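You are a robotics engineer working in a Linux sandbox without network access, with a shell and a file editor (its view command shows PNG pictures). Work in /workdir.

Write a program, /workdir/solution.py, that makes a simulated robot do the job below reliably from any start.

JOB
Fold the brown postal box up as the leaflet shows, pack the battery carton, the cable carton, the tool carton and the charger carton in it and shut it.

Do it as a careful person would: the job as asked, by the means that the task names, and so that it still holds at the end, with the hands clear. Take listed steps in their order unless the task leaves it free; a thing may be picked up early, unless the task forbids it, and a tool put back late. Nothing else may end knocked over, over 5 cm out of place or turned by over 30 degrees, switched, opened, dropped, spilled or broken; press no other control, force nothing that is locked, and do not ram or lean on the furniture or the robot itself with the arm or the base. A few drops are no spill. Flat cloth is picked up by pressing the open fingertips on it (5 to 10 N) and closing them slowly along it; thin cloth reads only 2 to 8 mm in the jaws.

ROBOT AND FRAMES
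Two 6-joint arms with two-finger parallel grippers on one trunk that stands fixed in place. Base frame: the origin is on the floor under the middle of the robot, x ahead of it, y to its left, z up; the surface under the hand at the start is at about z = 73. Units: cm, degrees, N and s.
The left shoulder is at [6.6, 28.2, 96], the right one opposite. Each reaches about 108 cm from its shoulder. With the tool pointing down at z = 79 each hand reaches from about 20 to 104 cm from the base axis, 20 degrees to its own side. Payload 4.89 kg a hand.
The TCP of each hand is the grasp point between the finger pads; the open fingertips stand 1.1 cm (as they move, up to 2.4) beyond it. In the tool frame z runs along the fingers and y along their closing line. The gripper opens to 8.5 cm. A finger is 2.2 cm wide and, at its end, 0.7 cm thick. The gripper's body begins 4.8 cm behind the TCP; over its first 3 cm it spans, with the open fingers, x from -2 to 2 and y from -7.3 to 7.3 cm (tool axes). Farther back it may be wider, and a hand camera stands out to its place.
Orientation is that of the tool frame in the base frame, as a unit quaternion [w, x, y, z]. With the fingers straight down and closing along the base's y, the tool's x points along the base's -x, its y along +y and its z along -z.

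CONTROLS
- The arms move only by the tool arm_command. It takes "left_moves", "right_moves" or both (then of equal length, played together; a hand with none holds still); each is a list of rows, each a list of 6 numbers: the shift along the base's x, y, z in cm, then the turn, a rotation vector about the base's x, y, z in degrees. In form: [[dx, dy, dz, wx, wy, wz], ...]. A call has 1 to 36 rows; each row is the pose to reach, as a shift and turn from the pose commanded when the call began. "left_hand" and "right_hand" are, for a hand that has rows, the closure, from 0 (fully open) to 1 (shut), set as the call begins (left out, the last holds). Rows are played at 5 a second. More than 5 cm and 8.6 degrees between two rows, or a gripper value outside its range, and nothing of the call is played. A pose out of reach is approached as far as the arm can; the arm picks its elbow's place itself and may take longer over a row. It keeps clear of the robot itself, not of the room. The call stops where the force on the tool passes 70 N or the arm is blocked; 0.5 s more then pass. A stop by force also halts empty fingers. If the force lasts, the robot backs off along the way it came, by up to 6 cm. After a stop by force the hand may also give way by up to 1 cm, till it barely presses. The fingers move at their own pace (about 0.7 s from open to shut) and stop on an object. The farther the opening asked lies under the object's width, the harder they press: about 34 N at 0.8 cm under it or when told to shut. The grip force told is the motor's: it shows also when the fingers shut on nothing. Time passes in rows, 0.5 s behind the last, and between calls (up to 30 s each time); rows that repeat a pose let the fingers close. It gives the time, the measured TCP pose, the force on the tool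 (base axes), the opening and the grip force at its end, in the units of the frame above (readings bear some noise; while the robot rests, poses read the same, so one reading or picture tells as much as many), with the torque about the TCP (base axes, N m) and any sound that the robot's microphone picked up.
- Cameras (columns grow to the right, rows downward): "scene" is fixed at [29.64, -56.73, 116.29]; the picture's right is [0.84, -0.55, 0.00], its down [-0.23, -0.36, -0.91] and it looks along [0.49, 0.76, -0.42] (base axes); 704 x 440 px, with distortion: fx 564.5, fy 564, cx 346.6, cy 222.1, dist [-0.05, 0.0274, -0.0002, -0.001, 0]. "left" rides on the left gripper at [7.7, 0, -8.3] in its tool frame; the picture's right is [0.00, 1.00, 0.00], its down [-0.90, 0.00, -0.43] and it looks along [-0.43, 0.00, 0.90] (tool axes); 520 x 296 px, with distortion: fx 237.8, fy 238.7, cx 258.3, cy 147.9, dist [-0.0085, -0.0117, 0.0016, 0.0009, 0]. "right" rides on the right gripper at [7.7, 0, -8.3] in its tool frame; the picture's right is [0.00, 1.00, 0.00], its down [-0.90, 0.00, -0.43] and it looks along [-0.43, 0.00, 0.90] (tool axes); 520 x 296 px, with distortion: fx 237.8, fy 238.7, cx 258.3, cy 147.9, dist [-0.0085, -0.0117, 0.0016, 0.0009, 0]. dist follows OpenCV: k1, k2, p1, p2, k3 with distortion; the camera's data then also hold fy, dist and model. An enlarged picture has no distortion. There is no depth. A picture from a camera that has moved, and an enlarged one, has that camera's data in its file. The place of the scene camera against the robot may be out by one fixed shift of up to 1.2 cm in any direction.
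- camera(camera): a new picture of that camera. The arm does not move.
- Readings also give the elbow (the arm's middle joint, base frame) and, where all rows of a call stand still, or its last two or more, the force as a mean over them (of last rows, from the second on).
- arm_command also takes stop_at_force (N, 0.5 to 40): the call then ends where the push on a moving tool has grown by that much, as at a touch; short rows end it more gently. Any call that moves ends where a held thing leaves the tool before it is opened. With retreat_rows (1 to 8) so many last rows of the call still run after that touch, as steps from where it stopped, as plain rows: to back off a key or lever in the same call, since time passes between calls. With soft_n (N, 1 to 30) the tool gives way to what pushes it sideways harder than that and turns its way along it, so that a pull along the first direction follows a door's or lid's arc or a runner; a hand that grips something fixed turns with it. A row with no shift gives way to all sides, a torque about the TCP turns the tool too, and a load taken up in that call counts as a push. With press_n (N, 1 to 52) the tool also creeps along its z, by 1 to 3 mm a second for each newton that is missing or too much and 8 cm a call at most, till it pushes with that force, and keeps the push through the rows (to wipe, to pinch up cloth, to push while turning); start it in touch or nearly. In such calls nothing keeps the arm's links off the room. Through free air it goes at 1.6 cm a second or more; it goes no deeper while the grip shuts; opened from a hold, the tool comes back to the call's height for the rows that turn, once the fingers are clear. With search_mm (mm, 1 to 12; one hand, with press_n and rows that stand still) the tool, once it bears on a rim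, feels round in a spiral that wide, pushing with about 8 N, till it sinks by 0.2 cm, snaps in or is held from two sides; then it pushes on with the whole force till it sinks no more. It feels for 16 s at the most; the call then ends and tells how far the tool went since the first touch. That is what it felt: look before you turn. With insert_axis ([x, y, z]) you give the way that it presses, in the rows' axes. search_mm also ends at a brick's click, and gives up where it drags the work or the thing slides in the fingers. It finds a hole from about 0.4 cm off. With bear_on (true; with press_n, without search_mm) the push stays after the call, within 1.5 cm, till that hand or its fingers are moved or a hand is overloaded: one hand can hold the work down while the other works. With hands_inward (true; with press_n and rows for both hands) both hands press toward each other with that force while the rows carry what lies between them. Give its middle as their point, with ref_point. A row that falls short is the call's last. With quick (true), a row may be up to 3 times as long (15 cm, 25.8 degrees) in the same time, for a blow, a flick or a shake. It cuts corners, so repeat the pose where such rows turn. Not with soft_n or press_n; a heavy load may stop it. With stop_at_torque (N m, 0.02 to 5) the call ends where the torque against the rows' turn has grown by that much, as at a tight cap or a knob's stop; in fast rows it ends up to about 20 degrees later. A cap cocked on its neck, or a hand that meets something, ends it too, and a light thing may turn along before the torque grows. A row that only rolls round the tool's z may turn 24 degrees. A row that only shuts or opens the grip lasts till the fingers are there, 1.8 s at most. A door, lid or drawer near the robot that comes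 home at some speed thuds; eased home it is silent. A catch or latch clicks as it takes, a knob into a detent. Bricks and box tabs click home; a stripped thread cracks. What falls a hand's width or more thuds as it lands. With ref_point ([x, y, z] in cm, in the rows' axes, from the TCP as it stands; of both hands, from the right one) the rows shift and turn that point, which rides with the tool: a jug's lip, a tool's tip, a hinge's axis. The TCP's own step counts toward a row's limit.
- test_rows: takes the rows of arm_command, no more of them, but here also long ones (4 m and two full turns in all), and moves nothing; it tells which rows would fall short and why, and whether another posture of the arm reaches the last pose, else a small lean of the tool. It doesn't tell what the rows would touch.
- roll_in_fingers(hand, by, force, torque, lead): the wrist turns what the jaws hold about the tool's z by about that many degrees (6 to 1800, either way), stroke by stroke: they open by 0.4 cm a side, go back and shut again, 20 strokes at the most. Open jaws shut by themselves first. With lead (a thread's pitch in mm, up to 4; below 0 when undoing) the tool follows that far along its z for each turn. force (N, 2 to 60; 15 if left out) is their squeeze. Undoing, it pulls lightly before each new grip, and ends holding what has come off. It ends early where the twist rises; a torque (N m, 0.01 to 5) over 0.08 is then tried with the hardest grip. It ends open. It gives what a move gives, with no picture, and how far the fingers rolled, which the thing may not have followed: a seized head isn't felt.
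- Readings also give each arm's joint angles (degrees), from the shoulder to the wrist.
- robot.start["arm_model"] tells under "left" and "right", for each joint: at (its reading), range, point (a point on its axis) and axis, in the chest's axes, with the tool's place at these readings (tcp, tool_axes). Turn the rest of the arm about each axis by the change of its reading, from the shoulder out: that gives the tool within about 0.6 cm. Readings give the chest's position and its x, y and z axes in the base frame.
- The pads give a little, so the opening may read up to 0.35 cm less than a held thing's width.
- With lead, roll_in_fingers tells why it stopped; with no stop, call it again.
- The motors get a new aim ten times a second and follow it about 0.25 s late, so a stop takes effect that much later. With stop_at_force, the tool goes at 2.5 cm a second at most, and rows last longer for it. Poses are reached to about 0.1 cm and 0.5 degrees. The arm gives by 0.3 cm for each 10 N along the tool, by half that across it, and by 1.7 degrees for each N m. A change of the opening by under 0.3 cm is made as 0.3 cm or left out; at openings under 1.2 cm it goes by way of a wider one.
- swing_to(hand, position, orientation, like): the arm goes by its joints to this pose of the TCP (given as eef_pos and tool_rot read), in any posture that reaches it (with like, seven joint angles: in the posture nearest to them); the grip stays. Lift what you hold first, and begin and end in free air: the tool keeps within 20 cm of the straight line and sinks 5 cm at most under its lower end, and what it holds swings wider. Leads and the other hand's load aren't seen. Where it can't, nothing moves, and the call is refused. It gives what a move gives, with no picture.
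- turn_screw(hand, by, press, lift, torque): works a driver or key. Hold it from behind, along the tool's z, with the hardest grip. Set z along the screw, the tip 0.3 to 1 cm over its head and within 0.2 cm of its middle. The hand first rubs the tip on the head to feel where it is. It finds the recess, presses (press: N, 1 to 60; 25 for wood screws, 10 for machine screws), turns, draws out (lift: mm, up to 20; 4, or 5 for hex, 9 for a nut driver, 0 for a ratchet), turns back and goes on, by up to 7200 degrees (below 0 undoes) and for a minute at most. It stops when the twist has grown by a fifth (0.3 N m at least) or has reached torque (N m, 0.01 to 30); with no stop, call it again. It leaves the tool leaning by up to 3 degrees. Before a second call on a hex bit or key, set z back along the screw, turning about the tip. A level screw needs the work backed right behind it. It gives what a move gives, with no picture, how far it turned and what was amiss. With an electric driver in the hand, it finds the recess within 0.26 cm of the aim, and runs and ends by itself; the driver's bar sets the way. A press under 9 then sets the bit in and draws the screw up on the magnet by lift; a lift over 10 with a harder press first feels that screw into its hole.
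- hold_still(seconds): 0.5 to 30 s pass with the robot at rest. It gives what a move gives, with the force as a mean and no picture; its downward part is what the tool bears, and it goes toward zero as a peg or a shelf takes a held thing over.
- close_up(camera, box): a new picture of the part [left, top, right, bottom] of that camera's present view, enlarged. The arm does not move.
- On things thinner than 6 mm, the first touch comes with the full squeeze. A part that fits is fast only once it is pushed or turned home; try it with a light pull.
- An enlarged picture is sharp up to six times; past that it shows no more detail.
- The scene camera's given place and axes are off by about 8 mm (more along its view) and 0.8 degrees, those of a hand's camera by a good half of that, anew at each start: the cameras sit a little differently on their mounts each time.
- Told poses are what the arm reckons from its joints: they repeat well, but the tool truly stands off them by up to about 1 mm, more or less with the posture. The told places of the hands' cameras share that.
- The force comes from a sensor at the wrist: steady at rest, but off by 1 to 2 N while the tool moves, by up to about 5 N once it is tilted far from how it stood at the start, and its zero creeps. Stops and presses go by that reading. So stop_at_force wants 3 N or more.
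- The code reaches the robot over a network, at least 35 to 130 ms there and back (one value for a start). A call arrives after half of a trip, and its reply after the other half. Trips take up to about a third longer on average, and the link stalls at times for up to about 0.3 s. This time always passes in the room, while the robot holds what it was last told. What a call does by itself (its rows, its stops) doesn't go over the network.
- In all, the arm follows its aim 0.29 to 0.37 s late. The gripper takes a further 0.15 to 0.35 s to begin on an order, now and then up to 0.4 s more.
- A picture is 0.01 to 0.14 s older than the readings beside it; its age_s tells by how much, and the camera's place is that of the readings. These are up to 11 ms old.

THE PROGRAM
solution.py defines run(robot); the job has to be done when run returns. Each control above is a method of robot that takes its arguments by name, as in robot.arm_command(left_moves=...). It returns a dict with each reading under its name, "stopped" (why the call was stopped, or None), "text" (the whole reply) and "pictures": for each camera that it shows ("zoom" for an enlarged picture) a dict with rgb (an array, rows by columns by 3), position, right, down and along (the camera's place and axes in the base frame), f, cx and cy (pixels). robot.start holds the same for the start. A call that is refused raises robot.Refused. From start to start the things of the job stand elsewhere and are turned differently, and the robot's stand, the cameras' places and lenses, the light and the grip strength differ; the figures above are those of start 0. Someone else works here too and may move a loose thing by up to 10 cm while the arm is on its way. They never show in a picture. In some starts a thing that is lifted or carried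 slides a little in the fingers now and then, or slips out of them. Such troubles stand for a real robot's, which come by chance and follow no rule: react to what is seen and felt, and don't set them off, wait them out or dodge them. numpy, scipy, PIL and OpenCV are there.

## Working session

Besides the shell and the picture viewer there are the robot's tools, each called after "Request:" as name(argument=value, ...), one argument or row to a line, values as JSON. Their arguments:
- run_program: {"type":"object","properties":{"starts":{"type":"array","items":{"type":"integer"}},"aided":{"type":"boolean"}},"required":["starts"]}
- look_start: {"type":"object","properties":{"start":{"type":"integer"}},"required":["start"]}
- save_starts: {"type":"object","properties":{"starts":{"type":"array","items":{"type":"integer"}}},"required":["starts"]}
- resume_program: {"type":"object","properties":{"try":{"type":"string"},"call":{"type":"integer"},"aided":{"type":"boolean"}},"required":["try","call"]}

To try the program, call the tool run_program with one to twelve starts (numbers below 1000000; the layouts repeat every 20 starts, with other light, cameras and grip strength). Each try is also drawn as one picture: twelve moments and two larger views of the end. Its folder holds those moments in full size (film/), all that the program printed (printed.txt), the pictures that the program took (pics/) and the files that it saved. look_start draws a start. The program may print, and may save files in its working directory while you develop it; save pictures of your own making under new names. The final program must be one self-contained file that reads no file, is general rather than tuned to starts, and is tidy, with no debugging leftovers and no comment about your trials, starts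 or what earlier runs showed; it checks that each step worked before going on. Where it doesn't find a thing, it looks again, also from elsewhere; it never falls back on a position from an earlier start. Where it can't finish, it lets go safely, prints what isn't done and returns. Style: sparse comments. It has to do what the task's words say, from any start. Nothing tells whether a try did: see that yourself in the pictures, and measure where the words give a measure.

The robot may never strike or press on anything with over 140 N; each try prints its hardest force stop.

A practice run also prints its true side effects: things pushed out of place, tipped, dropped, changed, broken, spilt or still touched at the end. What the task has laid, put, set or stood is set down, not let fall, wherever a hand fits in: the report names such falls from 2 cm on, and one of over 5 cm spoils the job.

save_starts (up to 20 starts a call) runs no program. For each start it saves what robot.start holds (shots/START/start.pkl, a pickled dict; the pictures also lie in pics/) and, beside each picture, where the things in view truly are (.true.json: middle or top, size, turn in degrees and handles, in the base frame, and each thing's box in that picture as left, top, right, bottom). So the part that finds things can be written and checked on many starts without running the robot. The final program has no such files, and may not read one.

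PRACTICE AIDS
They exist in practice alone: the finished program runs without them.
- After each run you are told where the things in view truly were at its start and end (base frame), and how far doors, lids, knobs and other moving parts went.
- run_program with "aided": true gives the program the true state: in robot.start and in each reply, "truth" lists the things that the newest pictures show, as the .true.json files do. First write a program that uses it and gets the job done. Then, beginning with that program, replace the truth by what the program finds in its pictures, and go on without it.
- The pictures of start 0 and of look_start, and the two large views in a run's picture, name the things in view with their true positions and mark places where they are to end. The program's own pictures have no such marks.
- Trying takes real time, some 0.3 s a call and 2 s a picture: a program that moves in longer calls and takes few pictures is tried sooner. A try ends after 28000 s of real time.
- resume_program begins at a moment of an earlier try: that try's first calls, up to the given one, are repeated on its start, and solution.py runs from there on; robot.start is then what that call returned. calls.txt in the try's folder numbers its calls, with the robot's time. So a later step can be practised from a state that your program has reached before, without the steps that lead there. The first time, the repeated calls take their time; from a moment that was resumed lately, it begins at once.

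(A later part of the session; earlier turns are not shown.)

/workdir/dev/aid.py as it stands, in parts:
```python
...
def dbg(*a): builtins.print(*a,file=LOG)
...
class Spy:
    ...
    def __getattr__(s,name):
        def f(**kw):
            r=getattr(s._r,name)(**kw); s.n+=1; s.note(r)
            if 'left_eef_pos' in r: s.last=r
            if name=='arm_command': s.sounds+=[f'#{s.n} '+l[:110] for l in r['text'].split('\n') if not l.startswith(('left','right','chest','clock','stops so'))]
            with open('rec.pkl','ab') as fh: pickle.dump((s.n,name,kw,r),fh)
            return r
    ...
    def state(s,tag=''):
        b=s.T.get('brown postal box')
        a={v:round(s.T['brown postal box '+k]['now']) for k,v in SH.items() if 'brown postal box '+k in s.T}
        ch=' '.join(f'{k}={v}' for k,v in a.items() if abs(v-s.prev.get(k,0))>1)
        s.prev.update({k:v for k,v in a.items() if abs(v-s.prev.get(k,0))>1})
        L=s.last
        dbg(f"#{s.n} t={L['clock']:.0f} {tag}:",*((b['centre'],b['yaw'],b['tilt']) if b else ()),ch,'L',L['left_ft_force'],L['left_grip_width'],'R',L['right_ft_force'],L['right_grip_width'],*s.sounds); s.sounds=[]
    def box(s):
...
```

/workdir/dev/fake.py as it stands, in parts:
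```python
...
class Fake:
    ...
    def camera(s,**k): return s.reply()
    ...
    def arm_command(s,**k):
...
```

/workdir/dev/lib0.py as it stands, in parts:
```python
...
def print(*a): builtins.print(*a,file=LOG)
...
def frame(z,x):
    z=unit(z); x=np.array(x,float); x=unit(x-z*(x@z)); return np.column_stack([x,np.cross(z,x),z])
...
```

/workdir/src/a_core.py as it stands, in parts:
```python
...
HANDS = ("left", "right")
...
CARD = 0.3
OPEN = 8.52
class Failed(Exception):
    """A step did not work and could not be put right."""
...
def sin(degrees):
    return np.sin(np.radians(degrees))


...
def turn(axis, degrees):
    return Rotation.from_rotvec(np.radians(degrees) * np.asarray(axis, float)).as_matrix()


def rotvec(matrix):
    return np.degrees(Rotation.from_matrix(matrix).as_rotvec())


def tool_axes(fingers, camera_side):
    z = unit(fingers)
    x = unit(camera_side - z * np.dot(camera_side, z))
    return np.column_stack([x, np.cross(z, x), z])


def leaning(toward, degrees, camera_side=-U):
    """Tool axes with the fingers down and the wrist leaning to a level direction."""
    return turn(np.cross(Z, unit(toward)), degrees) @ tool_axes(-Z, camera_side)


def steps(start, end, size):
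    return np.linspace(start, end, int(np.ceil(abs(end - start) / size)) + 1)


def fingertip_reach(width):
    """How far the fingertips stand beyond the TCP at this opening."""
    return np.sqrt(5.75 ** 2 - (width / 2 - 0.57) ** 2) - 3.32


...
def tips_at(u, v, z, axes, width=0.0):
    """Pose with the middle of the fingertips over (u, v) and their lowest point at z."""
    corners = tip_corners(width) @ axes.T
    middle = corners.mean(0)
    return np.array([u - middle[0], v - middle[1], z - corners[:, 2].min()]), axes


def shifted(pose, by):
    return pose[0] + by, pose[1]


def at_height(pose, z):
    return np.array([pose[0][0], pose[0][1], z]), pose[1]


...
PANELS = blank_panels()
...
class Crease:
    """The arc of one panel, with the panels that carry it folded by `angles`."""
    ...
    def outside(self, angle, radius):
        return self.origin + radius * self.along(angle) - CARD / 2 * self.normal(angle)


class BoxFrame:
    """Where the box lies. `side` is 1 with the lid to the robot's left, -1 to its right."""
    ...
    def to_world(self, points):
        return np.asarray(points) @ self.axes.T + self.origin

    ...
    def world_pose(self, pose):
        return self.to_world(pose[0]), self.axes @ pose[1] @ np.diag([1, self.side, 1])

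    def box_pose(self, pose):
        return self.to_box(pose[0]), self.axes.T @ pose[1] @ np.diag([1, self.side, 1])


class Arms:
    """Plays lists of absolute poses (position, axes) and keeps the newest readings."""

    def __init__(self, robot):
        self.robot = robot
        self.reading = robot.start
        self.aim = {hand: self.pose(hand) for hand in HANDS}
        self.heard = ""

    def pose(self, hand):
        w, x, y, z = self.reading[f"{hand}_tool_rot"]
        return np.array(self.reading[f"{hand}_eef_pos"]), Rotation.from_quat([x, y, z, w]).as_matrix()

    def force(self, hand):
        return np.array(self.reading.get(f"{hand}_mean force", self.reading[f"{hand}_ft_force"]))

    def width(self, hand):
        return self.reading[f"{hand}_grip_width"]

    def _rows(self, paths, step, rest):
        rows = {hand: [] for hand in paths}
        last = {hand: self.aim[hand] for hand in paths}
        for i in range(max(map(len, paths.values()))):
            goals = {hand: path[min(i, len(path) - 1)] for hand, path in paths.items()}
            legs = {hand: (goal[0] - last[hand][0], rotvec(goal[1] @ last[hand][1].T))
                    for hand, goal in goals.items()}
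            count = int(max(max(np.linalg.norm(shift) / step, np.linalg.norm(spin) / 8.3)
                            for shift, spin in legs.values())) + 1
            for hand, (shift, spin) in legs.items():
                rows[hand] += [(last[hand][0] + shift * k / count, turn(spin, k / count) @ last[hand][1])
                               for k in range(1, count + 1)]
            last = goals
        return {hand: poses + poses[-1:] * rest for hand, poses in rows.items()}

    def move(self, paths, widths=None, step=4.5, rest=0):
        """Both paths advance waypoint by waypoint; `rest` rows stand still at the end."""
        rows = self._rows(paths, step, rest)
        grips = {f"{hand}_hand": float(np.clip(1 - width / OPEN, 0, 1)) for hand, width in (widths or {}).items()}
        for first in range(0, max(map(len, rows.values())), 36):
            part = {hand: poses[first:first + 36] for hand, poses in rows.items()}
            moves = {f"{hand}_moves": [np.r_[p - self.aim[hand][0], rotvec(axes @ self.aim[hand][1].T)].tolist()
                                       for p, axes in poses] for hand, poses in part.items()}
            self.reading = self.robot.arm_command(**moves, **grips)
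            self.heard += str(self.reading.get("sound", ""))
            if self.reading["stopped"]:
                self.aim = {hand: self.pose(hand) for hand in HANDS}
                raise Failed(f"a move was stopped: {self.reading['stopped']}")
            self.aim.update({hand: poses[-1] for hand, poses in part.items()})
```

View /workdir/tmp/leaf.png

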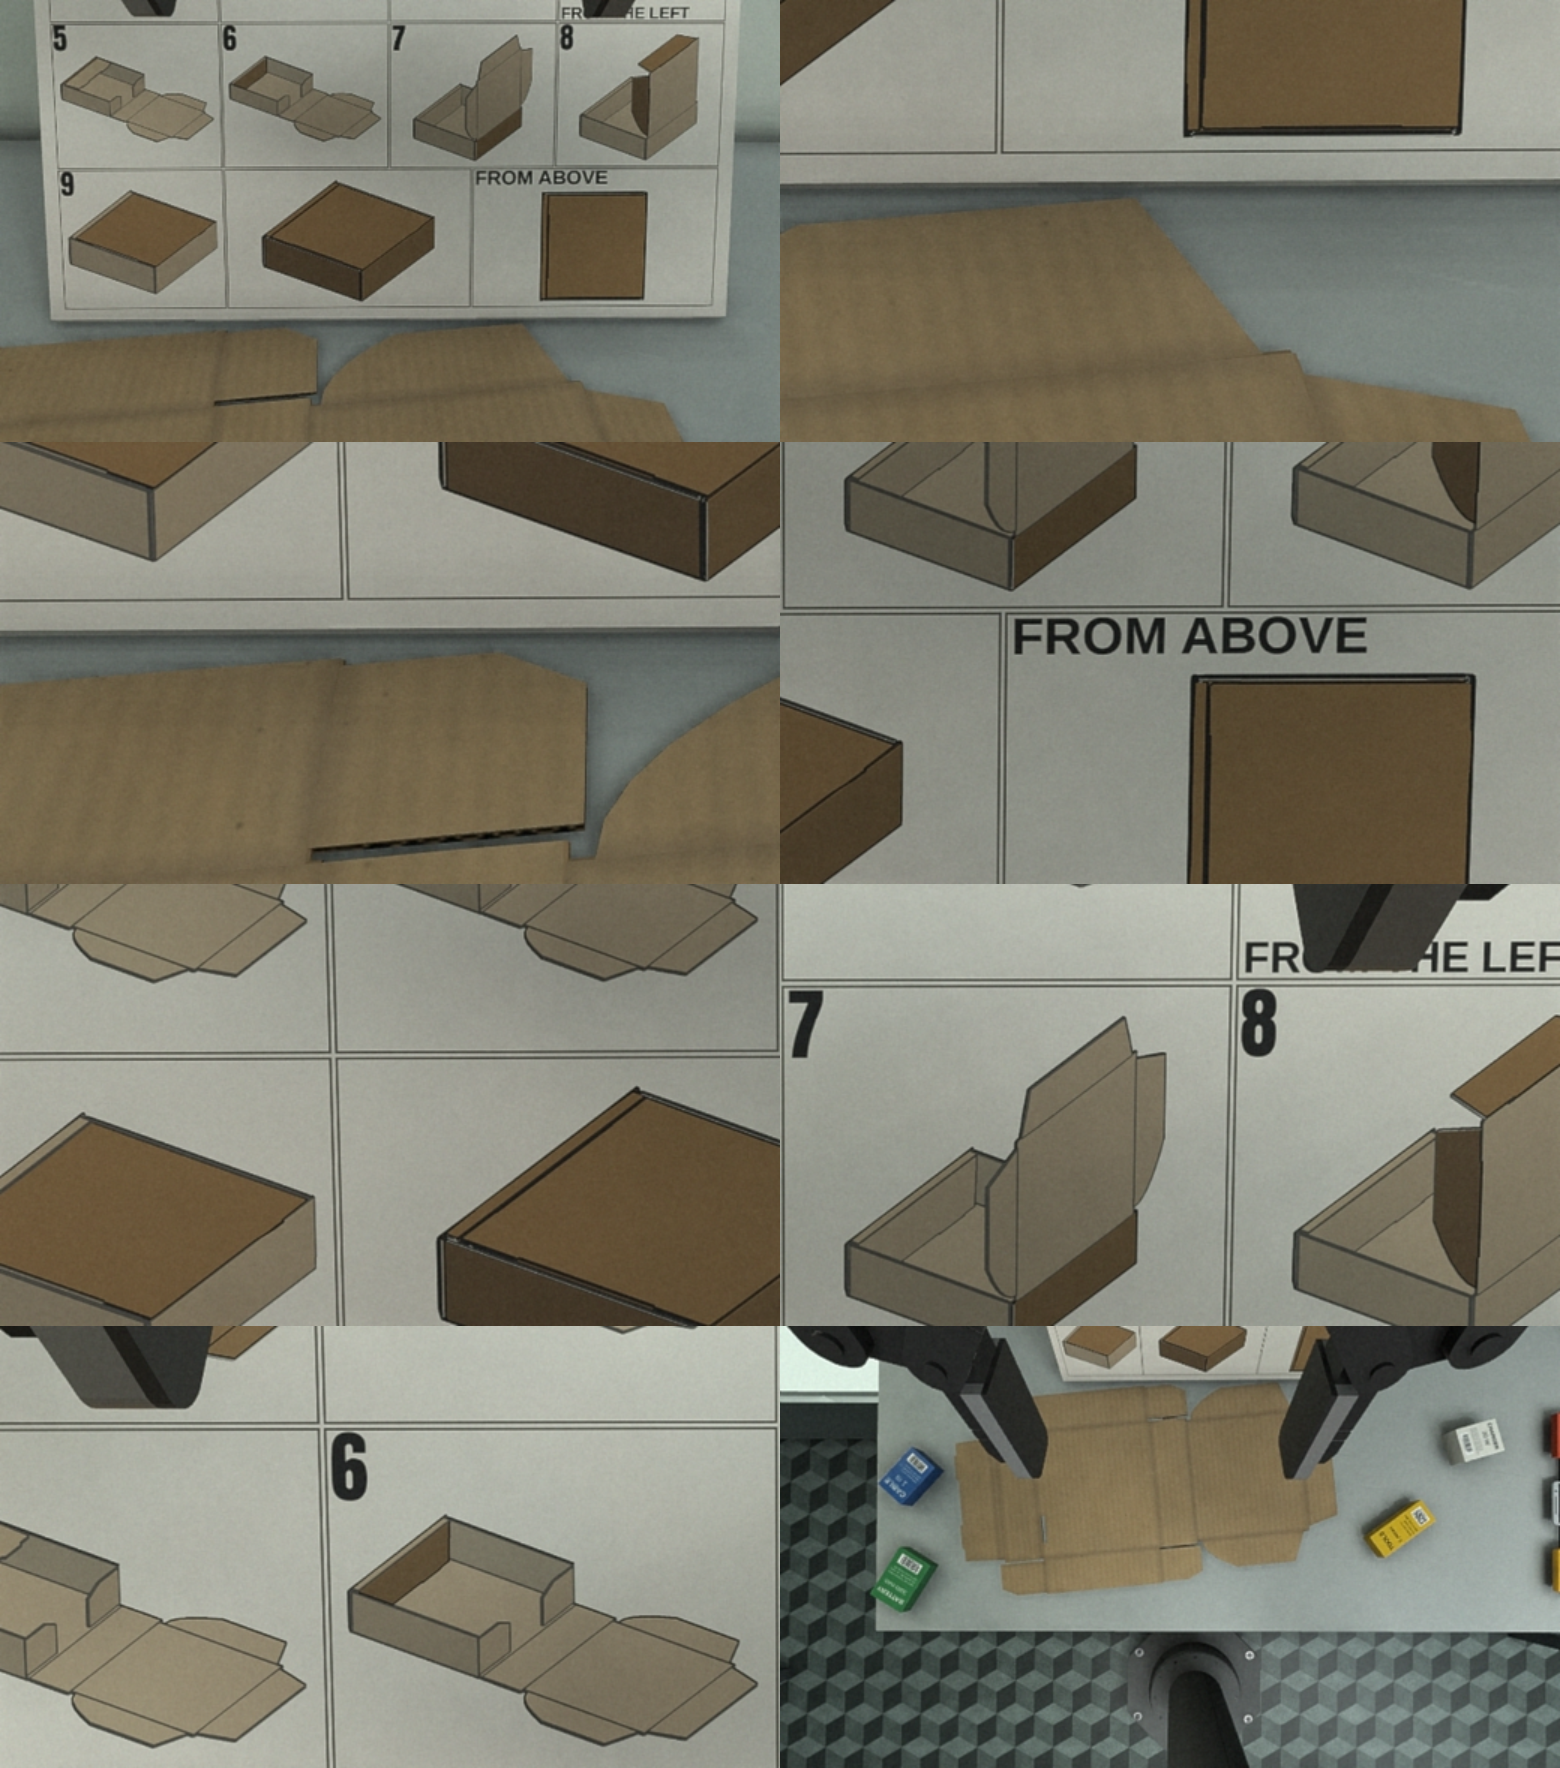

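```bash
cd /workdir && python3 - <<'E'
import re
s=open('src/a_core.py').read()
i=s.index('class Arms:')
s=s[:i]+'''class Arms:
    """Plays lists of absolute poses (position, axes) and keeps the newest readings."""

    def __init__(self, robot):
        self.robot = robot
        self.reading = robot.start
        self.aim = {hand: self.pose(hand) for hand in HANDS}
        self.zero = {hand: np.zeros(3) for hand in HANDS}
        self.heard = ""

    def pose(self, hand):
        w, x, y, z = self.reading[f"{hand}_tool_rot"]
        return np.array(self.reading[f"{hand}_eef_pos"]), Rotation.from_quat([x, y, z, w]).as_matrix()

    def force(self, hand):
        return self.reading.get(f"{hand}_mean force", self.reading[f"{hand}_ft_force"]) - self.zero[hand]

    def tare(self, hand):
        self.zero[hand] = self.zero[hand] + self.force(hand)

    def width(self, hand):
        return self.reading[f"{hand}_grip_width"]

    def _rows(self, paths, step, rest):
        rows = {hand: [] for hand in paths}
        last = {hand: self.aim[hand] for hand in paths}
        for i in range(max(map(len, paths.values()))):
            goals = {hand: path[min(i, len(path) - 1)] for hand, path in paths.items()}
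            legs = {hand: (goal[0] - last[hand][0], rotvec(goal[1] @ last[hand][1].T))
                    for hand, goal in goals.items()}
            count = int(max(max(np.linalg.norm(shift) / step, np.linalg.norm(spin) / 8.3)
                            for shift, spin in legs.values())) + 1
            for hand, (shift, spin) in legs.items():
                rows[hand] += [(last[hand][0] + shift * k / count, turn(spin, k / count) @ last[hand][1])
                               for k in range(1, count + 1)]
            last = goals
        return {hand: poses + poses[-1:] * rest for hand, poses in rows.items()}

    def move(self, paths, widths=None, step=4.5, rest=0):
        """Both paths advance waypoint by waypoint; `rest` rows stand still at the end."""
        rows = self._rows(paths, step, rest)
        grips = {f"{hand}_hand": float(np.clip(1 - width / OPEN, 0, 1)) for hand, width in (widths or {}).items()}
        for first in range(0, max(map(len, rows.values())), 36):
            part = {hand: poses[first:first + 36] for hand, poses in rows.items()}
            moves = {f"{hand}_moves": [np.r_[p - self.aim[hand][0], rotvec(axes @ self.aim[hand][1].T)].tolist()
                                       for p, axes in poses] for hand, poses in part.items()}
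            self.reading = self.robot.arm_command(**moves, **grips)
            self.heard += str(self.reading.get("sound", ""))
            if self.reading["stopped"]:
                self.aim.update({hand: self.pose(hand) for hand in paths})
                raise Failed(f"a move was stopped: {self.reading['stopped']}")
            self.aim.update({hand: poses[-1] for hand, poses in part.items()})


'''
open('src/a_core.py','w').write(s)
E
cat > src/d_fold.py <<'E'
CLEAR = 9.0
GIVE = 0.04
SIDE, WING, FLAP, FRONT = 4.87, 4.06, 4.05, 10.17
UPRIGHT = {"near side": 90, "far side": 90}
DOWN = tool_axes(-Z, -U)


class Folder:
    """The folding moves. `front` and `rear` are the hands at those ends of the blank."""

    def __init__(self, arms, box):
        self.arms, self.box = arms, box
        self.rear, self.front = HANDS if box.side > 0 else HANDS[::-1]

    def other(self, hand):
        return self.front if hand == self.rear else self.rear

    def end(self, hand):
        return V if hand == self.rear else -V

    def aim(self, hand):
        return self.box.box_pose(self.arms.aim[hand])

    def pose(self, hand):
        return self.box.box_pose(self.arms.pose(hand))

    def force(self, hand):
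        return self.arms.force(hand) @ self.box.axes

    def move(self, paths, widths=None, **how):
        self.arms.move({hand: [self.box.world_pose(pose) for pose in path] for hand, path in paths.items()},
                       widths, **how)

    def travel(self, goals, widths=None, height=CLEAR):
        """Up, across and down to each goal, which lies in free air."""
        paths = {}
        for hand, goal in goals.items():
            here = self.aim(hand)
            paths[hand] = [at_height(here, max(height, here[0][2])), at_height(goal, max(height, goal[0][2])), goal]
        self.move(paths, widths, rest=2)
        for hand in goals:
            self.arms.tare(hand)

    def press(self, poses, newtons):
        """Presses straight down on touch poses, correcting for the give of the arms."""
        lead = -newtons * GIVE * (Z + 0.3 * U)
        self.move({hand: [pose, shifted(pose, lead)] for hand, pose in poses.items()}, step=0.8, rest=1)
        for _ in range(4):
            missing = {hand: newtons * Z - self.force(hand) for hand in poses}
            if max(map(np.linalg.norm, missing.values())) < 2 + 0.07 * newtons:
                break
            self.move({hand: [shifted(self.aim(hand), -GIVE * (short + 0.3 * short[2] * U))]
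                       for hand, short in missing.items()}, rest=1)

    def hold(self, hand, u, v, width, lean, newtons):
        pose = tips_at(u, v, CARD, leaning(self.end(hand), lean, self.end(hand)), width)
        self.travel({hand: shifted(pose, 0.8 * Z)}, {hand: width})
        self.press({hand: pose}, newtons)

    def let_go(self, *hands):
        touch = {hand: self.pose(hand) for hand in hands}
        self.move({hand: [pose, shifted(pose, 1.0 * Z)] for hand, pose in touch.items()},
                  {hand: self.arms.width(hand) + 0.5 for hand in hands}, step=0.8)

    def slide_to(self, goal):
        """Both hands press on the blank and slide it to the goal frame."""
        poses = {hand: tips_at(0, v, CARD, leaning(self.end(hand), 10), 3.0)
                 for hand, v in ((self.front, -4), (self.rear, 22))}
        poses = {hand: tips_at(0, v, CARD, leaning(self.end(hand), 10)) for hand, v in ((self.front, -4), (self.rear, 22))}
        self.travel({hand: shifted(pose, 0.8 * Z) for hand, pose in poses.items()}, dict.fromkeys(HANDS, 0))
        self.press(poses, 18)
        start, aims = self.box, {hand: self.aim(hand) for hand in HANDS}
        way = [BoxFrame(*(start.origin + t * (goal.origin - start.origin))[:2], start.yaw + t * (goal.yaw - start.yaw),
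                        start.side) for t in np.linspace(0.25, 1, 4)]
        self.arms.move({hand: [frame.world_pose(aim) for frame in way] for hand, aim in aims.items()}, step=0.6)
        self.box = goal
        self.log("slid")
        self.let_go(*HANDS)

    @staticmethod
    def edge_pose(crease, point, axes):
        """Pose with the shut fingertips' leading lower edge at a point."""
        lead = np.sign(axes[:, 0] @ -crease.out) * 1.1
        return point - axes @ [lead, 0, fingertip_reach(0)], axes

    def pry(self, hand, name, length, offset, camera_side, newtons, angle):
        """Lifts a flat panel by pressing on its cut edge and following the arc."""
        crease, axes, holder = Crease(name), tool_axes(-Z, camera_side), self.other(hand)
        holding = self.aim(holder)
        braced = shifted(holding, 0.5 * newtons * GIVE * crease.out)

        def at(a, inward):
            return self.edge_pose(crease, crease.outside(a, length - inward) + offset - 0.08 * Z, axes)

        self.travel({hand: shifted(at(0, -0.6), 0.8 * Z)}, {hand: 0})
        overlap = 0.7 * newtons * GIVE
        self.move({hand: [at(0, -0.5), at(0, -0.5), at(0, 0), at(0, overlap)], holder: [holding] * 3 + [braced]},
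                  step=0.7, rest=1)
        for _ in range(3):
            self.log("edge")
            missing = newtons - self.force(hand) @ crease.out
            if abs(missing) < 0.15 * newtons:
                break
            overlap += 0.9 * GIVE * missing
            self.move({hand: [at(0, overlap)]}, rest=1)
        self.move({hand: [at(a, overlap * min(1, 1.6 - a / 50)) for a in steps(0, angle, 25 / length)]})
        self.log(f"pried {overlap:.2f}")
        lifted = self.force(hand) @ crease.out > 2
        self.move({hand: [at(0.7 * angle, 0.2 * overlap), at(0.45 * angle, -0.1), at(0.3 * angle, -0.8)],
                   holder: [holding]}, step=0.8)
        return lifted

    def push_pose(self, crease, length, offset, axes, angle, drop=1.0):
        """The flank of the shut fingers on a panel's outside, their tips `drop` past its edge."""
        normal = crease.normal(angle)
        if axes[:, 2] @ normal < 0:
            point = crease.outside(angle, length) + drop * axes[:, 2]
        else:
            point = crease.outside(angle, length - drop) - 0.7 * abs(axes[:, 1] @ normal) * normal
        return self.edge_pose(crease, point + offset, axes)

    def overbend(self, hand, name, length, offset, camera_side, start, angle, dwell=2):
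        crease = Crease(name)
        axes = leaning(crease.out, 15, camera_side)
        arc = [self.push_pose(crease, length, offset, axes, a) for a in steps(start, angle, 9)]
        back = [self.push_pose(crease, length, offset, axes, a) for a in steps(angle, 60, 16)]
        self.move({hand: [shifted(arc[0], 0.8 * crease.out)] + arc}, step=2.5, rest=dwell)
        self.log(f"bent {angle} dwell {dwell} off {self.pose(hand)[0] - arc[-1][0]}")
        self.move({hand: back})

    def fold_ear(self, hand, name, angle, dwell=2):
        crease = Crease(name, UPRIGHT)

        def at(a):
            axes = leaning(-crease.normal(max(a, 12)), 8, -crease.normal(max(a, 12)))
            point = crease.outside(a, 4.2) + 1.4 * Z
            return point - axes @ [-1.1, 0, fingertip_reach(0)], axes

        self.travel({hand: at(-22)}, {hand: 0})
        self.move({hand: [at(a) for a in steps(-14, angle, 8)]}, rest=dwell)
        self.log("ear bent")
        self.move({hand: [at(a) for a in steps(angle, 78, 8)]})


E
python3 - <<'E'
s=open('/workdir/dev/aid.py').read()
s=s.replace("pickle.dump((s.n,name,kw,r),fh)","pickle.dump((s.n,name,kw,r),fh) if not hasattr(s._r,'leaf') else 0")
s=s.replace("abs(v-s.prev.get(k,0))>1","abs(v-s.prev.get(k,0))>0")
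s=s.replace("'L',L['left_ft_force'],L['left_grip_width'],'R',L['right_ft_force'],L['right_grip_width']","*[h[0].upper()+'(%.0f %.0f %.0f|%.1f)'%(*L[h+'_ft_force'],L[h+'_grip_width']) for h in HANDS]")
s=s.replace("*((b['centre'],b['yaw'],b['tilt']) if b else ())","('[%.1f %.1f %.0f]'%(*b['centre'][:2],b['yaw'])+(' tilt%d'%b['tilt'] if b['tilt'] else '') if b else '')")
s+='''
def setup(robot):
    robot=Spy(robot); arms=Arms(robot)
    if 'brown postal box' not in robot.T: robot.camera(camera='scene')
    f=Folder(arms,robot.box())
    def relocate():
        robot.camera(camera='scene'); f.box=robot.box()
    return robot,arms,f,relocate
def true_goal(robot,f,gap=5.5):
    L=robot.T['postal box leaflet']; yaw=L['yaw']+90; y=f.box.to_world([0,7,0])[1]-7*f.box.side
    return BoxFrame(L['centre'][0]-9.65-13.55-gap-(y-L['centre'][1])*sin(yaw),y,yaw,f.box.side)
'''
open('/workdir/dev/aid.py','w').write(s)
E
cat > dev/t3.py <<'E'
def run(robot):
    robot,arms,f,relocate=setup(robot)
    g=true_goal(robot,f); dbg('goal',g.origin,g.yaw)
    f.slide_to(g); f.travel({f.front:tips_at(-12,-10,8,DOWN)}); relocate(); f.log('at')
    f.hold(f.rear,0,3.5,3.5,35,45); f.log('hold')
    for n,seq in (('near side',((150,1),(150,1),(150,20),(160,1))),('far side',((165,1),(165,20),(175,1)))):
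        ok=f.pry(f.front,n,SIDE,2.5*V,-U,19,52); f.log(f'rest {ok}')
        a=21
        for ang,dw in seq:
            f.overbend(f.front,n,SIDE,-5.5*V,-U,a,ang,dw); f.log('rest'); a=60
E
cat src/a_core.py src/d_fold.py dev/aid.py dev/t3.py > solution.py; for n in 0 2 11; do python3 dev/fake.py $n; done
python3 - <<'E'
import json
for n in range(20):
    T={}
    for c in ('scene','left','right'):
        for t in json.load(open(f'/workdir/shots/{n}/pics/000_{c}.true.json'))['things']: T[t['name']]=t
    g=lambda k:('%.0f,%.0f/%.0f'%(*T[k]['centre'][:2],T[k]['yaw']) if k in T else '-')
    print(n,*[g(k) for k in ('brown postal box','postal box leaflet','battery carton','cable carton','tool carton','charger carton')])
E
```

```text
calls 43 time 102.89999999999999
calls 43 time 102.1
0 67,11/28 - 74,36/-108 93,43/53 60,-16/-113 88,-16/-25
1 57,7/3 - 49,44/-65 72,47/83 65,-32/-44 72,-18/129
2 54,18/-174 79,2/-89 42,43/58 56,42/48 49,-23/36 61,-32/-164
3 60,5/0 - 48,46/-141 75,43/-164 47,-16/49 58,-29/148
4 62,-3/20 - 56,36/90 68,37/106 65,-31/180 74,-27/-38
5 52,-6/14 78,1/-90 46,34/-73 62,34/-98 44,-40/53 66,-28/-122
6 61,-14/12 - 51,25/65 79,14/157 77,-47/171 69,-42/175
7 67,2/-10 - 64,41/-112 90,34/-9 73,-29/136 82,-36/-151
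8 59,-4/30 88,8/-87 57,36/-175 67,39/-87 62,-36/-155 49,-22/33
9 65,-6/0 - 74,31/64 58,34/54 52,-28/44 78,-33/72
10 71,-8/-2 - 66,32/-132 88,26/167 64,-34/21 74,-37/129
11 54,5/1 79,1/-89 42,40/22 68,41/-48 51,-33/105 64,-22/162
12 66,-3/7 - 64,37/-137 77,39/129 56,-28/48 75,-27/-73
13 53,-9/19 79,-1/-89 56,28/-32 69,30/-29 50,-39/94 41,-32/118
14 61,-15/16 - 69,20/-94 73,28/-27 60,-45/163 77,-35/59
15 51,-11/-8 - 42,26/67 66,29/102 51,-40/-172 66,-32/-13
16 58,-18/1 84,-12/-92 53,24/-136 66,22/-133 66,-43/-139 50,-47/150
17 63,-13/-4 - 51,31/71 66,30/18 65,-46/-164 81,-35/138
18 59,-12/13 - 68,21/-116 78,23/151 62,-39/99 77,-40/34
19 62,-15/3 - 52,32/116 66,31/-163 64,-41/169 82,-37/136Traceback (most recent call last):
  File "/workdir/dev/fake.py", line 83, in <module>
    r=Fake(int(sys.argv[1])); m.run(r); print('calls',r.n,'time',r.t)
                              ~~~~~^^^
  File "/workdir/solution.py", line 428, in run
    g=true_goal(robot,f); dbg('goal',g.origin,g.yaw)
  File "/workdir/solution.py", line 424, in true_goal
    L=robot.T['postal box leaflet']; yaw=L['yaw']+90; y=f.box.to_world([0,7,0])[1]-7*f.box.side
      ~~~~~~~^^^^^^^^^^^^^^^^^^^^^^
KeyError: 'postal box leaflet'
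```

```bash
cd /workdir && python3 - <<'E'
s=open('/workdir/dev/aid.py').read()
s=s.replace("    L=robot.T['postal box leaflet']; yaw","    far=max(f.box.to_world(p.outline)[:,0].max() for p in PANELS.values())\n    L=robot.T.get('postal box leaflet',dict(centre=[far+1+9.65,0],yaw=-90)); yaw")
open('/workdir/dev/aid.py','w').write(s)
E
cat > build.sh <<'E'
#!/bin/bash
cd /workdir; cat src/a_core.py src/d_fold.py dev/aid.py dev/$1.py > solution.py
E
chmod +x build.sh; ./build.sh t3; python3 dev/fake.py 0
```

```text
call 31 t=70 hands 6.7 arms 12.0 leaflet 6.4 right j3 right reach
call 32 t=72 hands 6.4 arms 11.3 leaflet 6.1 right j3 right reach right j1
call 33 t=73 hands 6.0 arms 11.6 leaflet 7.4 right j3 right reach
call 34 t=74 hands 5.5 arms 11.6 leaflet 7.9 right j3 right reach
call 35 t=75 hands 5.2 arms 11.6 leaflet 8.5 right j3 right reach
call 36 t=79 hands 5.2 arms 11.6 leaflet 8.5 right j3 right reach
call 37 t=80 hands 7.6 arms 12.3 leaflet 6.7 right j3 right reach
call 38 t=86 hands 99.0 arms 13.1 leaflet 1.6 right j3 right reach right j1
call 39 t=88 hands 99.0 arms 18.4 leaflet 5.0 right j3 right reach right j1
call 40 t=95 hands 99.0 arms 17.6 leaflet 4.4 right j3 right reach right j1
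call 41 t=98 hands 99.0 arms 19.1 leaflet 5.0 right j3 right reach
call 42 t=102 hands 99.0 arms 18.6 leaflet 4.4 right j3 right reach
call 43 t=104 hands 99.0 arms 17.6 leaflet 5.0 right j3 right reach right j1
calls 43 time 104.09999999999998
```

Request:
run_program(
  starts=[5,11,10],
  aided=true,
)

```text
start 5: the program ran to its end; ended at 95 s after 33 calls; force stops 0; side effects: kit box is still touched; picture: runs/013_start5/film.png
truly, at the start (base frame, cm): brown postal box middle [52.5, -5.9, 73.1], turned 14.0 degrees; battery carton middle [46.2, 33.7, 73.8], turned -73.0 degrees; brown postal box inside top [52.4, -5.8, 73.3], turned 14.0 degrees; cable carton middle [61.8, 33.8, 74.0], turned -98.0 degrees; tool carton middle [44.3, -39.8, 73.9], turned 53.0 degrees; charger carton middle [66.3, -28.3, 74.2], turned -122.0 degrees; brown postal box inner wall middle [56.3, -21.6, 73.1], turned to 0.0 degrees (shut 90.0, open 0.0); brown postal box wall top middle [55.7, -19.0, 73.1], turned to -0.0 degrees (shut 90.0, open 0.0); brown postal box front wall middle [55.0, -16.2, 73.1], turned to -0.0 degrees (shut 90.0, open 0.0); brown postal box right lid wing middle [57.2, 16.9, 73.1], turned to 0.0 degrees (shut 90.0, open 0.0); brown postal box right front ear middle [65.8, -13.7, 73.1], turned to -0.0 degrees (shut 90.0, open 0.0); brown postal box left front ear middle [44.3, -19.0, 73.1], turned to -0.0 degrees (shut 90.0, open 0.0); brown postal box lid flap middle [45.2, 23.6, 73.1], turned to 0.0 degrees (shut 90.0, open 0.0); brown postal box right back ear middle [60.7, 7.0, 73.1], turned to 0.0 degrees (shut 90.0, open 0.0); brown postal box lid middle [47.5, 14.2, 73.1], turned to 0.0 degrees (shut 90.0,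 open 0.0); postal box leaflet middle [78.4, 1.0, 86.3], turned -90.0 degrees
truly, at the end (base frame, cm): brown postal box middle [51.8, -6.1, 73.1], turned 8.0 degrees; battery carton middle [46.2, 33.7, 73.8], turned -73.0 degrees; brown postal box inside top [51.7, -5.9, 73.3], turned 8.0 degrees; cable carton middle [61.8, 33.8, 74.0], turned -98.0 degrees; tool carton middle [44.3, -39.8, 73.9], turned 53.0 degrees; charger carton middle [66.3, -28.3, 74.2], turned -122.0 degrees; brown postal box right front ear middle [63.4, -14.6, 75.7], turned to -39.6 degrees (shut 90.0, open 0.0); brown postal box back wall middle [50.3, 4.5, 73.1], turned to 0.3 degrees (shut 90.0, open 0.0); brown postal box right side middle [60.2, -4.9, 75.6], turned to 93.4 degrees (shut 90.0, open 0.0); brown postal box left side middle [43.0, -7.2, 75.6], turned to 85.6 degrees (shut 90.0, open 0.0); brown postal box left back ear middle [40.9, 3.0, 75.5], turned to -14.8 degrees (shut 90.0, open 0.0); brown postal box right back ear middle [60.6, 5.2, 75.7], turned to -40.2 degrees (shut 90.0, open 0.0); brown postal box front wall middle [53.2, -16.6, 73.2], turned to -0.0 degrees (shut 90.0, open 0.0); brown postal box wall top middle [53.6, -19.3, 73.2], turned to -0.0 degrees (shut 90.0, open 0.0); brown postal box lid middle [49.0, 14.5, 73.2], turned to -0.3 degrees (shut 90.0, open 0.0); postal box leaflet middle [79.0, 0.7, 86.3], turned -89.0 degrees
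truly, parts that move: brown postal box inner wall turns from 90 (shut) to 0 (open) degrees: 0 at the start, 0 to 0 on the way, -0 at the end; brown postal box wall top turns from 90 (shut) to 0 (open) degrees: -0 at the start, -0 to -0 on the way, -0 at the end; brown postal box front wall turns from 90 (shut) to 0 (open) degrees: -0 at the start, -0 to -0 on the way, -0 at the end; brown postal box right lid wing turns from 90 (shut) to 0 (open) degrees: 0 at the start, 0 to 0.2 on the way, 0.2 at the end; brown postal box right front ear turns from 90 (shut) to 0 (open) degrees: -0 at the start, -75.1 to -0 on the way, -39.6 at the end; brown postal box left front ear turns from 90 (shut) to 0 (open) degrees: -0 at the start, -29.8 to -0 on the way, -14.9 at the end; brown postal box lid flap turns from 90 (shut) to 0 (open) degrees: 0 at the start, 0 to 0.1 on the way, 0.1 at the end; brown postal box right back ear turns from 90 (shut) to 0 (open) degrees: 0 at the start, -77.5 to 0.2 on the way, -40.2 at the end

start 11: the program ran to its end; ended at 95 s after 33 calls; force stops 0; side effects: kit box is still touched; picture: runs/013_start11/film.png
truly, at the start (base frame, cm): brown postal box middle [54.1, 4.7, 73.1], turned 1.0 degrees; battery carton middle [42.0, 40.5, 73.8], turned 22.0 degrees; brown postal box inside top [54.1, 4.9, 73.3], turned 1.0 degrees; cable carton middle [68.2, 41.0, 74.0], turned -48.0 degrees; tool carton middle [50.7, -32.8, 73.9], turned 105.0 degrees; charger carton middle [64.1, -21.8, 74.2], turned 162.0 degrees; brown postal box right lid wing middle [63.8, 25.9, 73.1], turned to 0.0 degrees (shut 90.0, open 0.0); brown postal box inner wall middle [54.4, -11.5, 73.1], turned to 0.0 degrees (shut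 90.0, open 0.0); brown postal box right front ear middle [65.4, -5.9, 73.1], turned to -0.0 degrees (shut 90.0, open 0.0); brown postal box wall top middle [54.3, -8.7, 73.1], turned to -0.0 degrees (shut 90.0, open 0.0); postal box leaflet middle [79.0, 0.7, 86.3], turned -89.0 degrees; brown postal box front wall middle [54.3, -5.9, 73.1], turned to -0.0 degrees (shut 90.0, open 0.0); brown postal box lid flap middle [53.6, 35.0, 73.1], turned to 0.0 degrees (shut 90.0, open 0.0); brown postal box right back ear middle [65.0, 15.4, 73.1], turned to 0.0 degrees (shut 90.0, open 0.0); brown postal box lid middle [53.7, 25.4, 73.1], turned to 0.0 degrees (shut 90.0, open 0.0); red pressure pad middle [61.5, -49.5, 74.3], turned -90.0 degrees
truly, at the end (base frame, cm): brown postal box middle [51.5, 4.8, 73.1], turned 2.0 degrees; battery carton middle [42.0, 40.5, 73.8], turned 22.0 degrees; brown postal box inside top [51.5, 5.0, 73.3], turned 2.0 degrees; cable carton middle [68.2, 41.0, 74.0], turned -48.0 degrees; tool carton middle [50.7, -32.8, 73.9], turned 105.0 degrees; charger carton middle [64.1, -21.8, 74.2], turned 162.0 degrees; brown postal box right front ear middle [62.2, -4.9, 75.7], turned to -39.1 degrees (shut 90.0, open 0.0); brown postal box back wall middle [51.2, 15.5, 73.1], turned to 0.3 degrees (shut 90.0, open 0.0); brown postal box right side middle [60.0, 5.1, 75.6], turned to 93.2 degrees (shut 90.0, open 0.0); brown postal box left side middle [42.7, 4.6, 75.6], turned to 85.7 degrees (shut 90.0, open 0.0); brown postal box left back ear middle [41.6, 15.0, 75.5], turned to -15.3 degrees (shut 90.0, open 0.0); brown postal box right back ear middle [61.5, 15.1, 75.7], turned to -39.7 degrees (shut 90.0, open 0.0); postal box leaflet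 middle [79.0, 0.7, 86.3], turned -89.0 degrees; brown postal box front wall middle [51.9, -5.8, 73.2], turned to -0.0 degrees (shut 90.0, open 0.0); brown postal box wall top middle [52.0, -8.6, 73.2], turned to -0.0 degrees (shut 90.0, open 0.0); brown postal box lid middle [50.8, 25.6, 73.2], turned to -0.3 degrees (shut 90.0, open 0.0)
truly, parts that move: brown postal box right lid wing turns from 90 (shut) to 0 (open) degrees: 0 at the start, 0 to 0.2 on the way, 0.2 at the end; brown postal box inner wall turns from 90 (shut) to 0 (open) degrees: 0 at the start, 0 to 0 on the way, -0 at the end; brown postal box right front ear turns from 90 (shut) to 0 (open) degrees: -0 at the start, -74.6 to -0 on the way, -39.1 at the end; brown postal box wall top turns from 90 (shut) to 0 (open) degrees: -0 at the start, -0 to -0 on the way, -0 at the end; brown postal box front wall turns from 90 (shut) to 0 (open) degrees: -0 at the start, -0 to -0 on the way, -0 at the end; brown postal box lid flap turns from 90 (shut) to 0 (open) degrees: 0 at the start, 0 to 0.3 on the way, 0.3 at the end; brown postal box right back ear turns from 90 (shut) to 0 (open) degrees: 0 at the start, -77.2 to 0.2 on the way, -39.7 at the end; brown postal box lid turns from 90 (shut) to 0 (open) degrees: 0 at the start, -0.3 to 0 on the way, -0.3 at the end

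start 10: the program ran to its end; ended at 97 s after 33 calls; force stops 0; side effects: kit box is still touched; picture: runs/013_start10/film.png
truly, at the start (base frame, cm): brown postal box middle [71.2, -7.6, 73.1], turned -2.0 degrees; battery carton middle [65.5, 31.5, 73.8], turned -132.0 degrees; brown postal box inside top [71.2, -7.4, 73.3], turned -2.0 degrees; cable carton middle [88.0, 25.9, 74.0], turned 167.0 degrees; tool carton middle [64.3, -34.4, 73.9], turned 21.0 degrees; charger carton middle [74.3, -37.2, 74.2], turned 129.0 degrees; brown postal box lid flap middle [72.0, 22.8, 73.1], turned to 0.0 degrees (shut 90.0, open 0.0); brown postal box lid middle [71.8, 13.1, 73.1], turned to 0.0 degrees (shut 90.0, open 0.0); brown postal box left lid wing middle [61.7, 13.7, 73.1], turned to 0.0 degrees (shut 90.0, open 0.0); brown postal box right lid wing middle [81.9, 13.2, 73.1], turned to 0.0 degrees (shut 90.0, open 0.0); brown postal box inner wall middle [70.7, -23.7, 73.1], turned to 0.0 degrees (shut 90.0, open 0.0); brown postal box wall top middle [70.8, -21.0, 73.1], turned to -0.0 degrees (shut 90.0, open 0.0); brown postal box back wall middle [71.5, 3.0, 73.1], turned to -0.0 degrees (shut 90.0, open 0.0); brown postal box front wall middle [70.9, -18.2, 73.1], turned to -0.0 degrees (shut 90.0, open 0.0); brown postal box left back ear middle [60.4, 3.3, 73.1], turned to 0.0 degrees (shut 90.0, open 0.0); brown postal box left front ear middle [59.8, -18.0, 73.1], turned to -0.0 degrees (shut 90.0, open 0.0)
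truly, at the end (base frame, cm): brown postal box middle [68.2, -7.5, 73.1], turned 1.0 degrees; battery carton middle [65.5, 31.5, 73.8], turned -132.0 degrees; brown postal box inside top [68.2, -7.3, 73.3], turned 1.0 degrees; cable carton middle [88.0, 25.9, 74.0], turned 167.0 degrees; tool carton middle [64.3, -34.4, 73.9], turned 21.0 degrees; charger carton middle [74.3, -37.2, 74.2], turned 129.0 degrees; brown postal box right front ear middle [78.6, -17.5, 75.7], turned to -37.6 degrees (shut 90.0, open 0.0); brown postal box back wall middle [68.1, 3.1, 73.1], turned to 0.3 degrees (shut 90.0, open 0.0); brown postal box right side middle [76.7, -7.4, 75.6], turned to 92.8 degrees (shut 90.0, open 0.0); brown postal box left side middle [59.4, -7.6, 75.6], turned to 86.5 degrees (shut 90.0, open 0.0); brown postal box left back ear middle [58.5, 2.9, 75.5], turned to -17.9 degrees (shut 90.0, open 0.0); brown postal box right back ear middle [78.3, 2.6, 75.7], turned to -38.0 degrees (shut 90.0, open 0.0); brown postal box front wall middle [68.3, -18.1, 73.2], turned to -0.0 degrees (shut 90.0, open 0.0); brown postal box wall top middle [68.3, -20.9, 73.2], turned to -0.0 degrees (shut 90.0, open 0.0); brown postal box lid middle [68.0, 13.2, 73.2], turned to -0.3 degrees (shut 90.0, open 0.0); brown postal box inner wall middle [68.4, -23.7, 73.2], turned to -0.0 degrees (shut 90.0, open 0.0)
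truly, parts that move: brown postal box lid flap turns from 90 (shut) to 0 (open) degrees: 0 at the start, 0 to 0.2 on the way, 0.2 at the end; brown postal box lid turns from 90 (shut) to 0 (open) degrees: 0 at the start, -0.3 to 0 on the way, -0.3 at the end; brown postal box left lid wing turns from 90 (shut) to 0 (open) degrees: 0 at the start, 0 to 0.2 on the way, 0.2 at the end; brown postal box right lid wing turns from 90 (shut) to 0 (open) degrees: 0 at the start, 0 to 0.2 on the way, 0.2 at the end; brown postal box inner wall turns from 90 (shut) to 0 (open) degrees: 0 at the start, 0 to 0 on the way, -0 at the end; brown postal box wall top turns from 90 (shut) to 0 (open) degrees: -0 at the start, -0 to -0 on the way, -0 at the end; brown postal box back wall turns from 90 (shut) to 0 (open) degrees: -0 at the start, -0 to 0.3 on the way, 0.3 at the end; brown postal box front wall turns from 90 (shut) to 0 (open) degrees: -0 at the start, -0 to -0 on the way, -0 at the end
```

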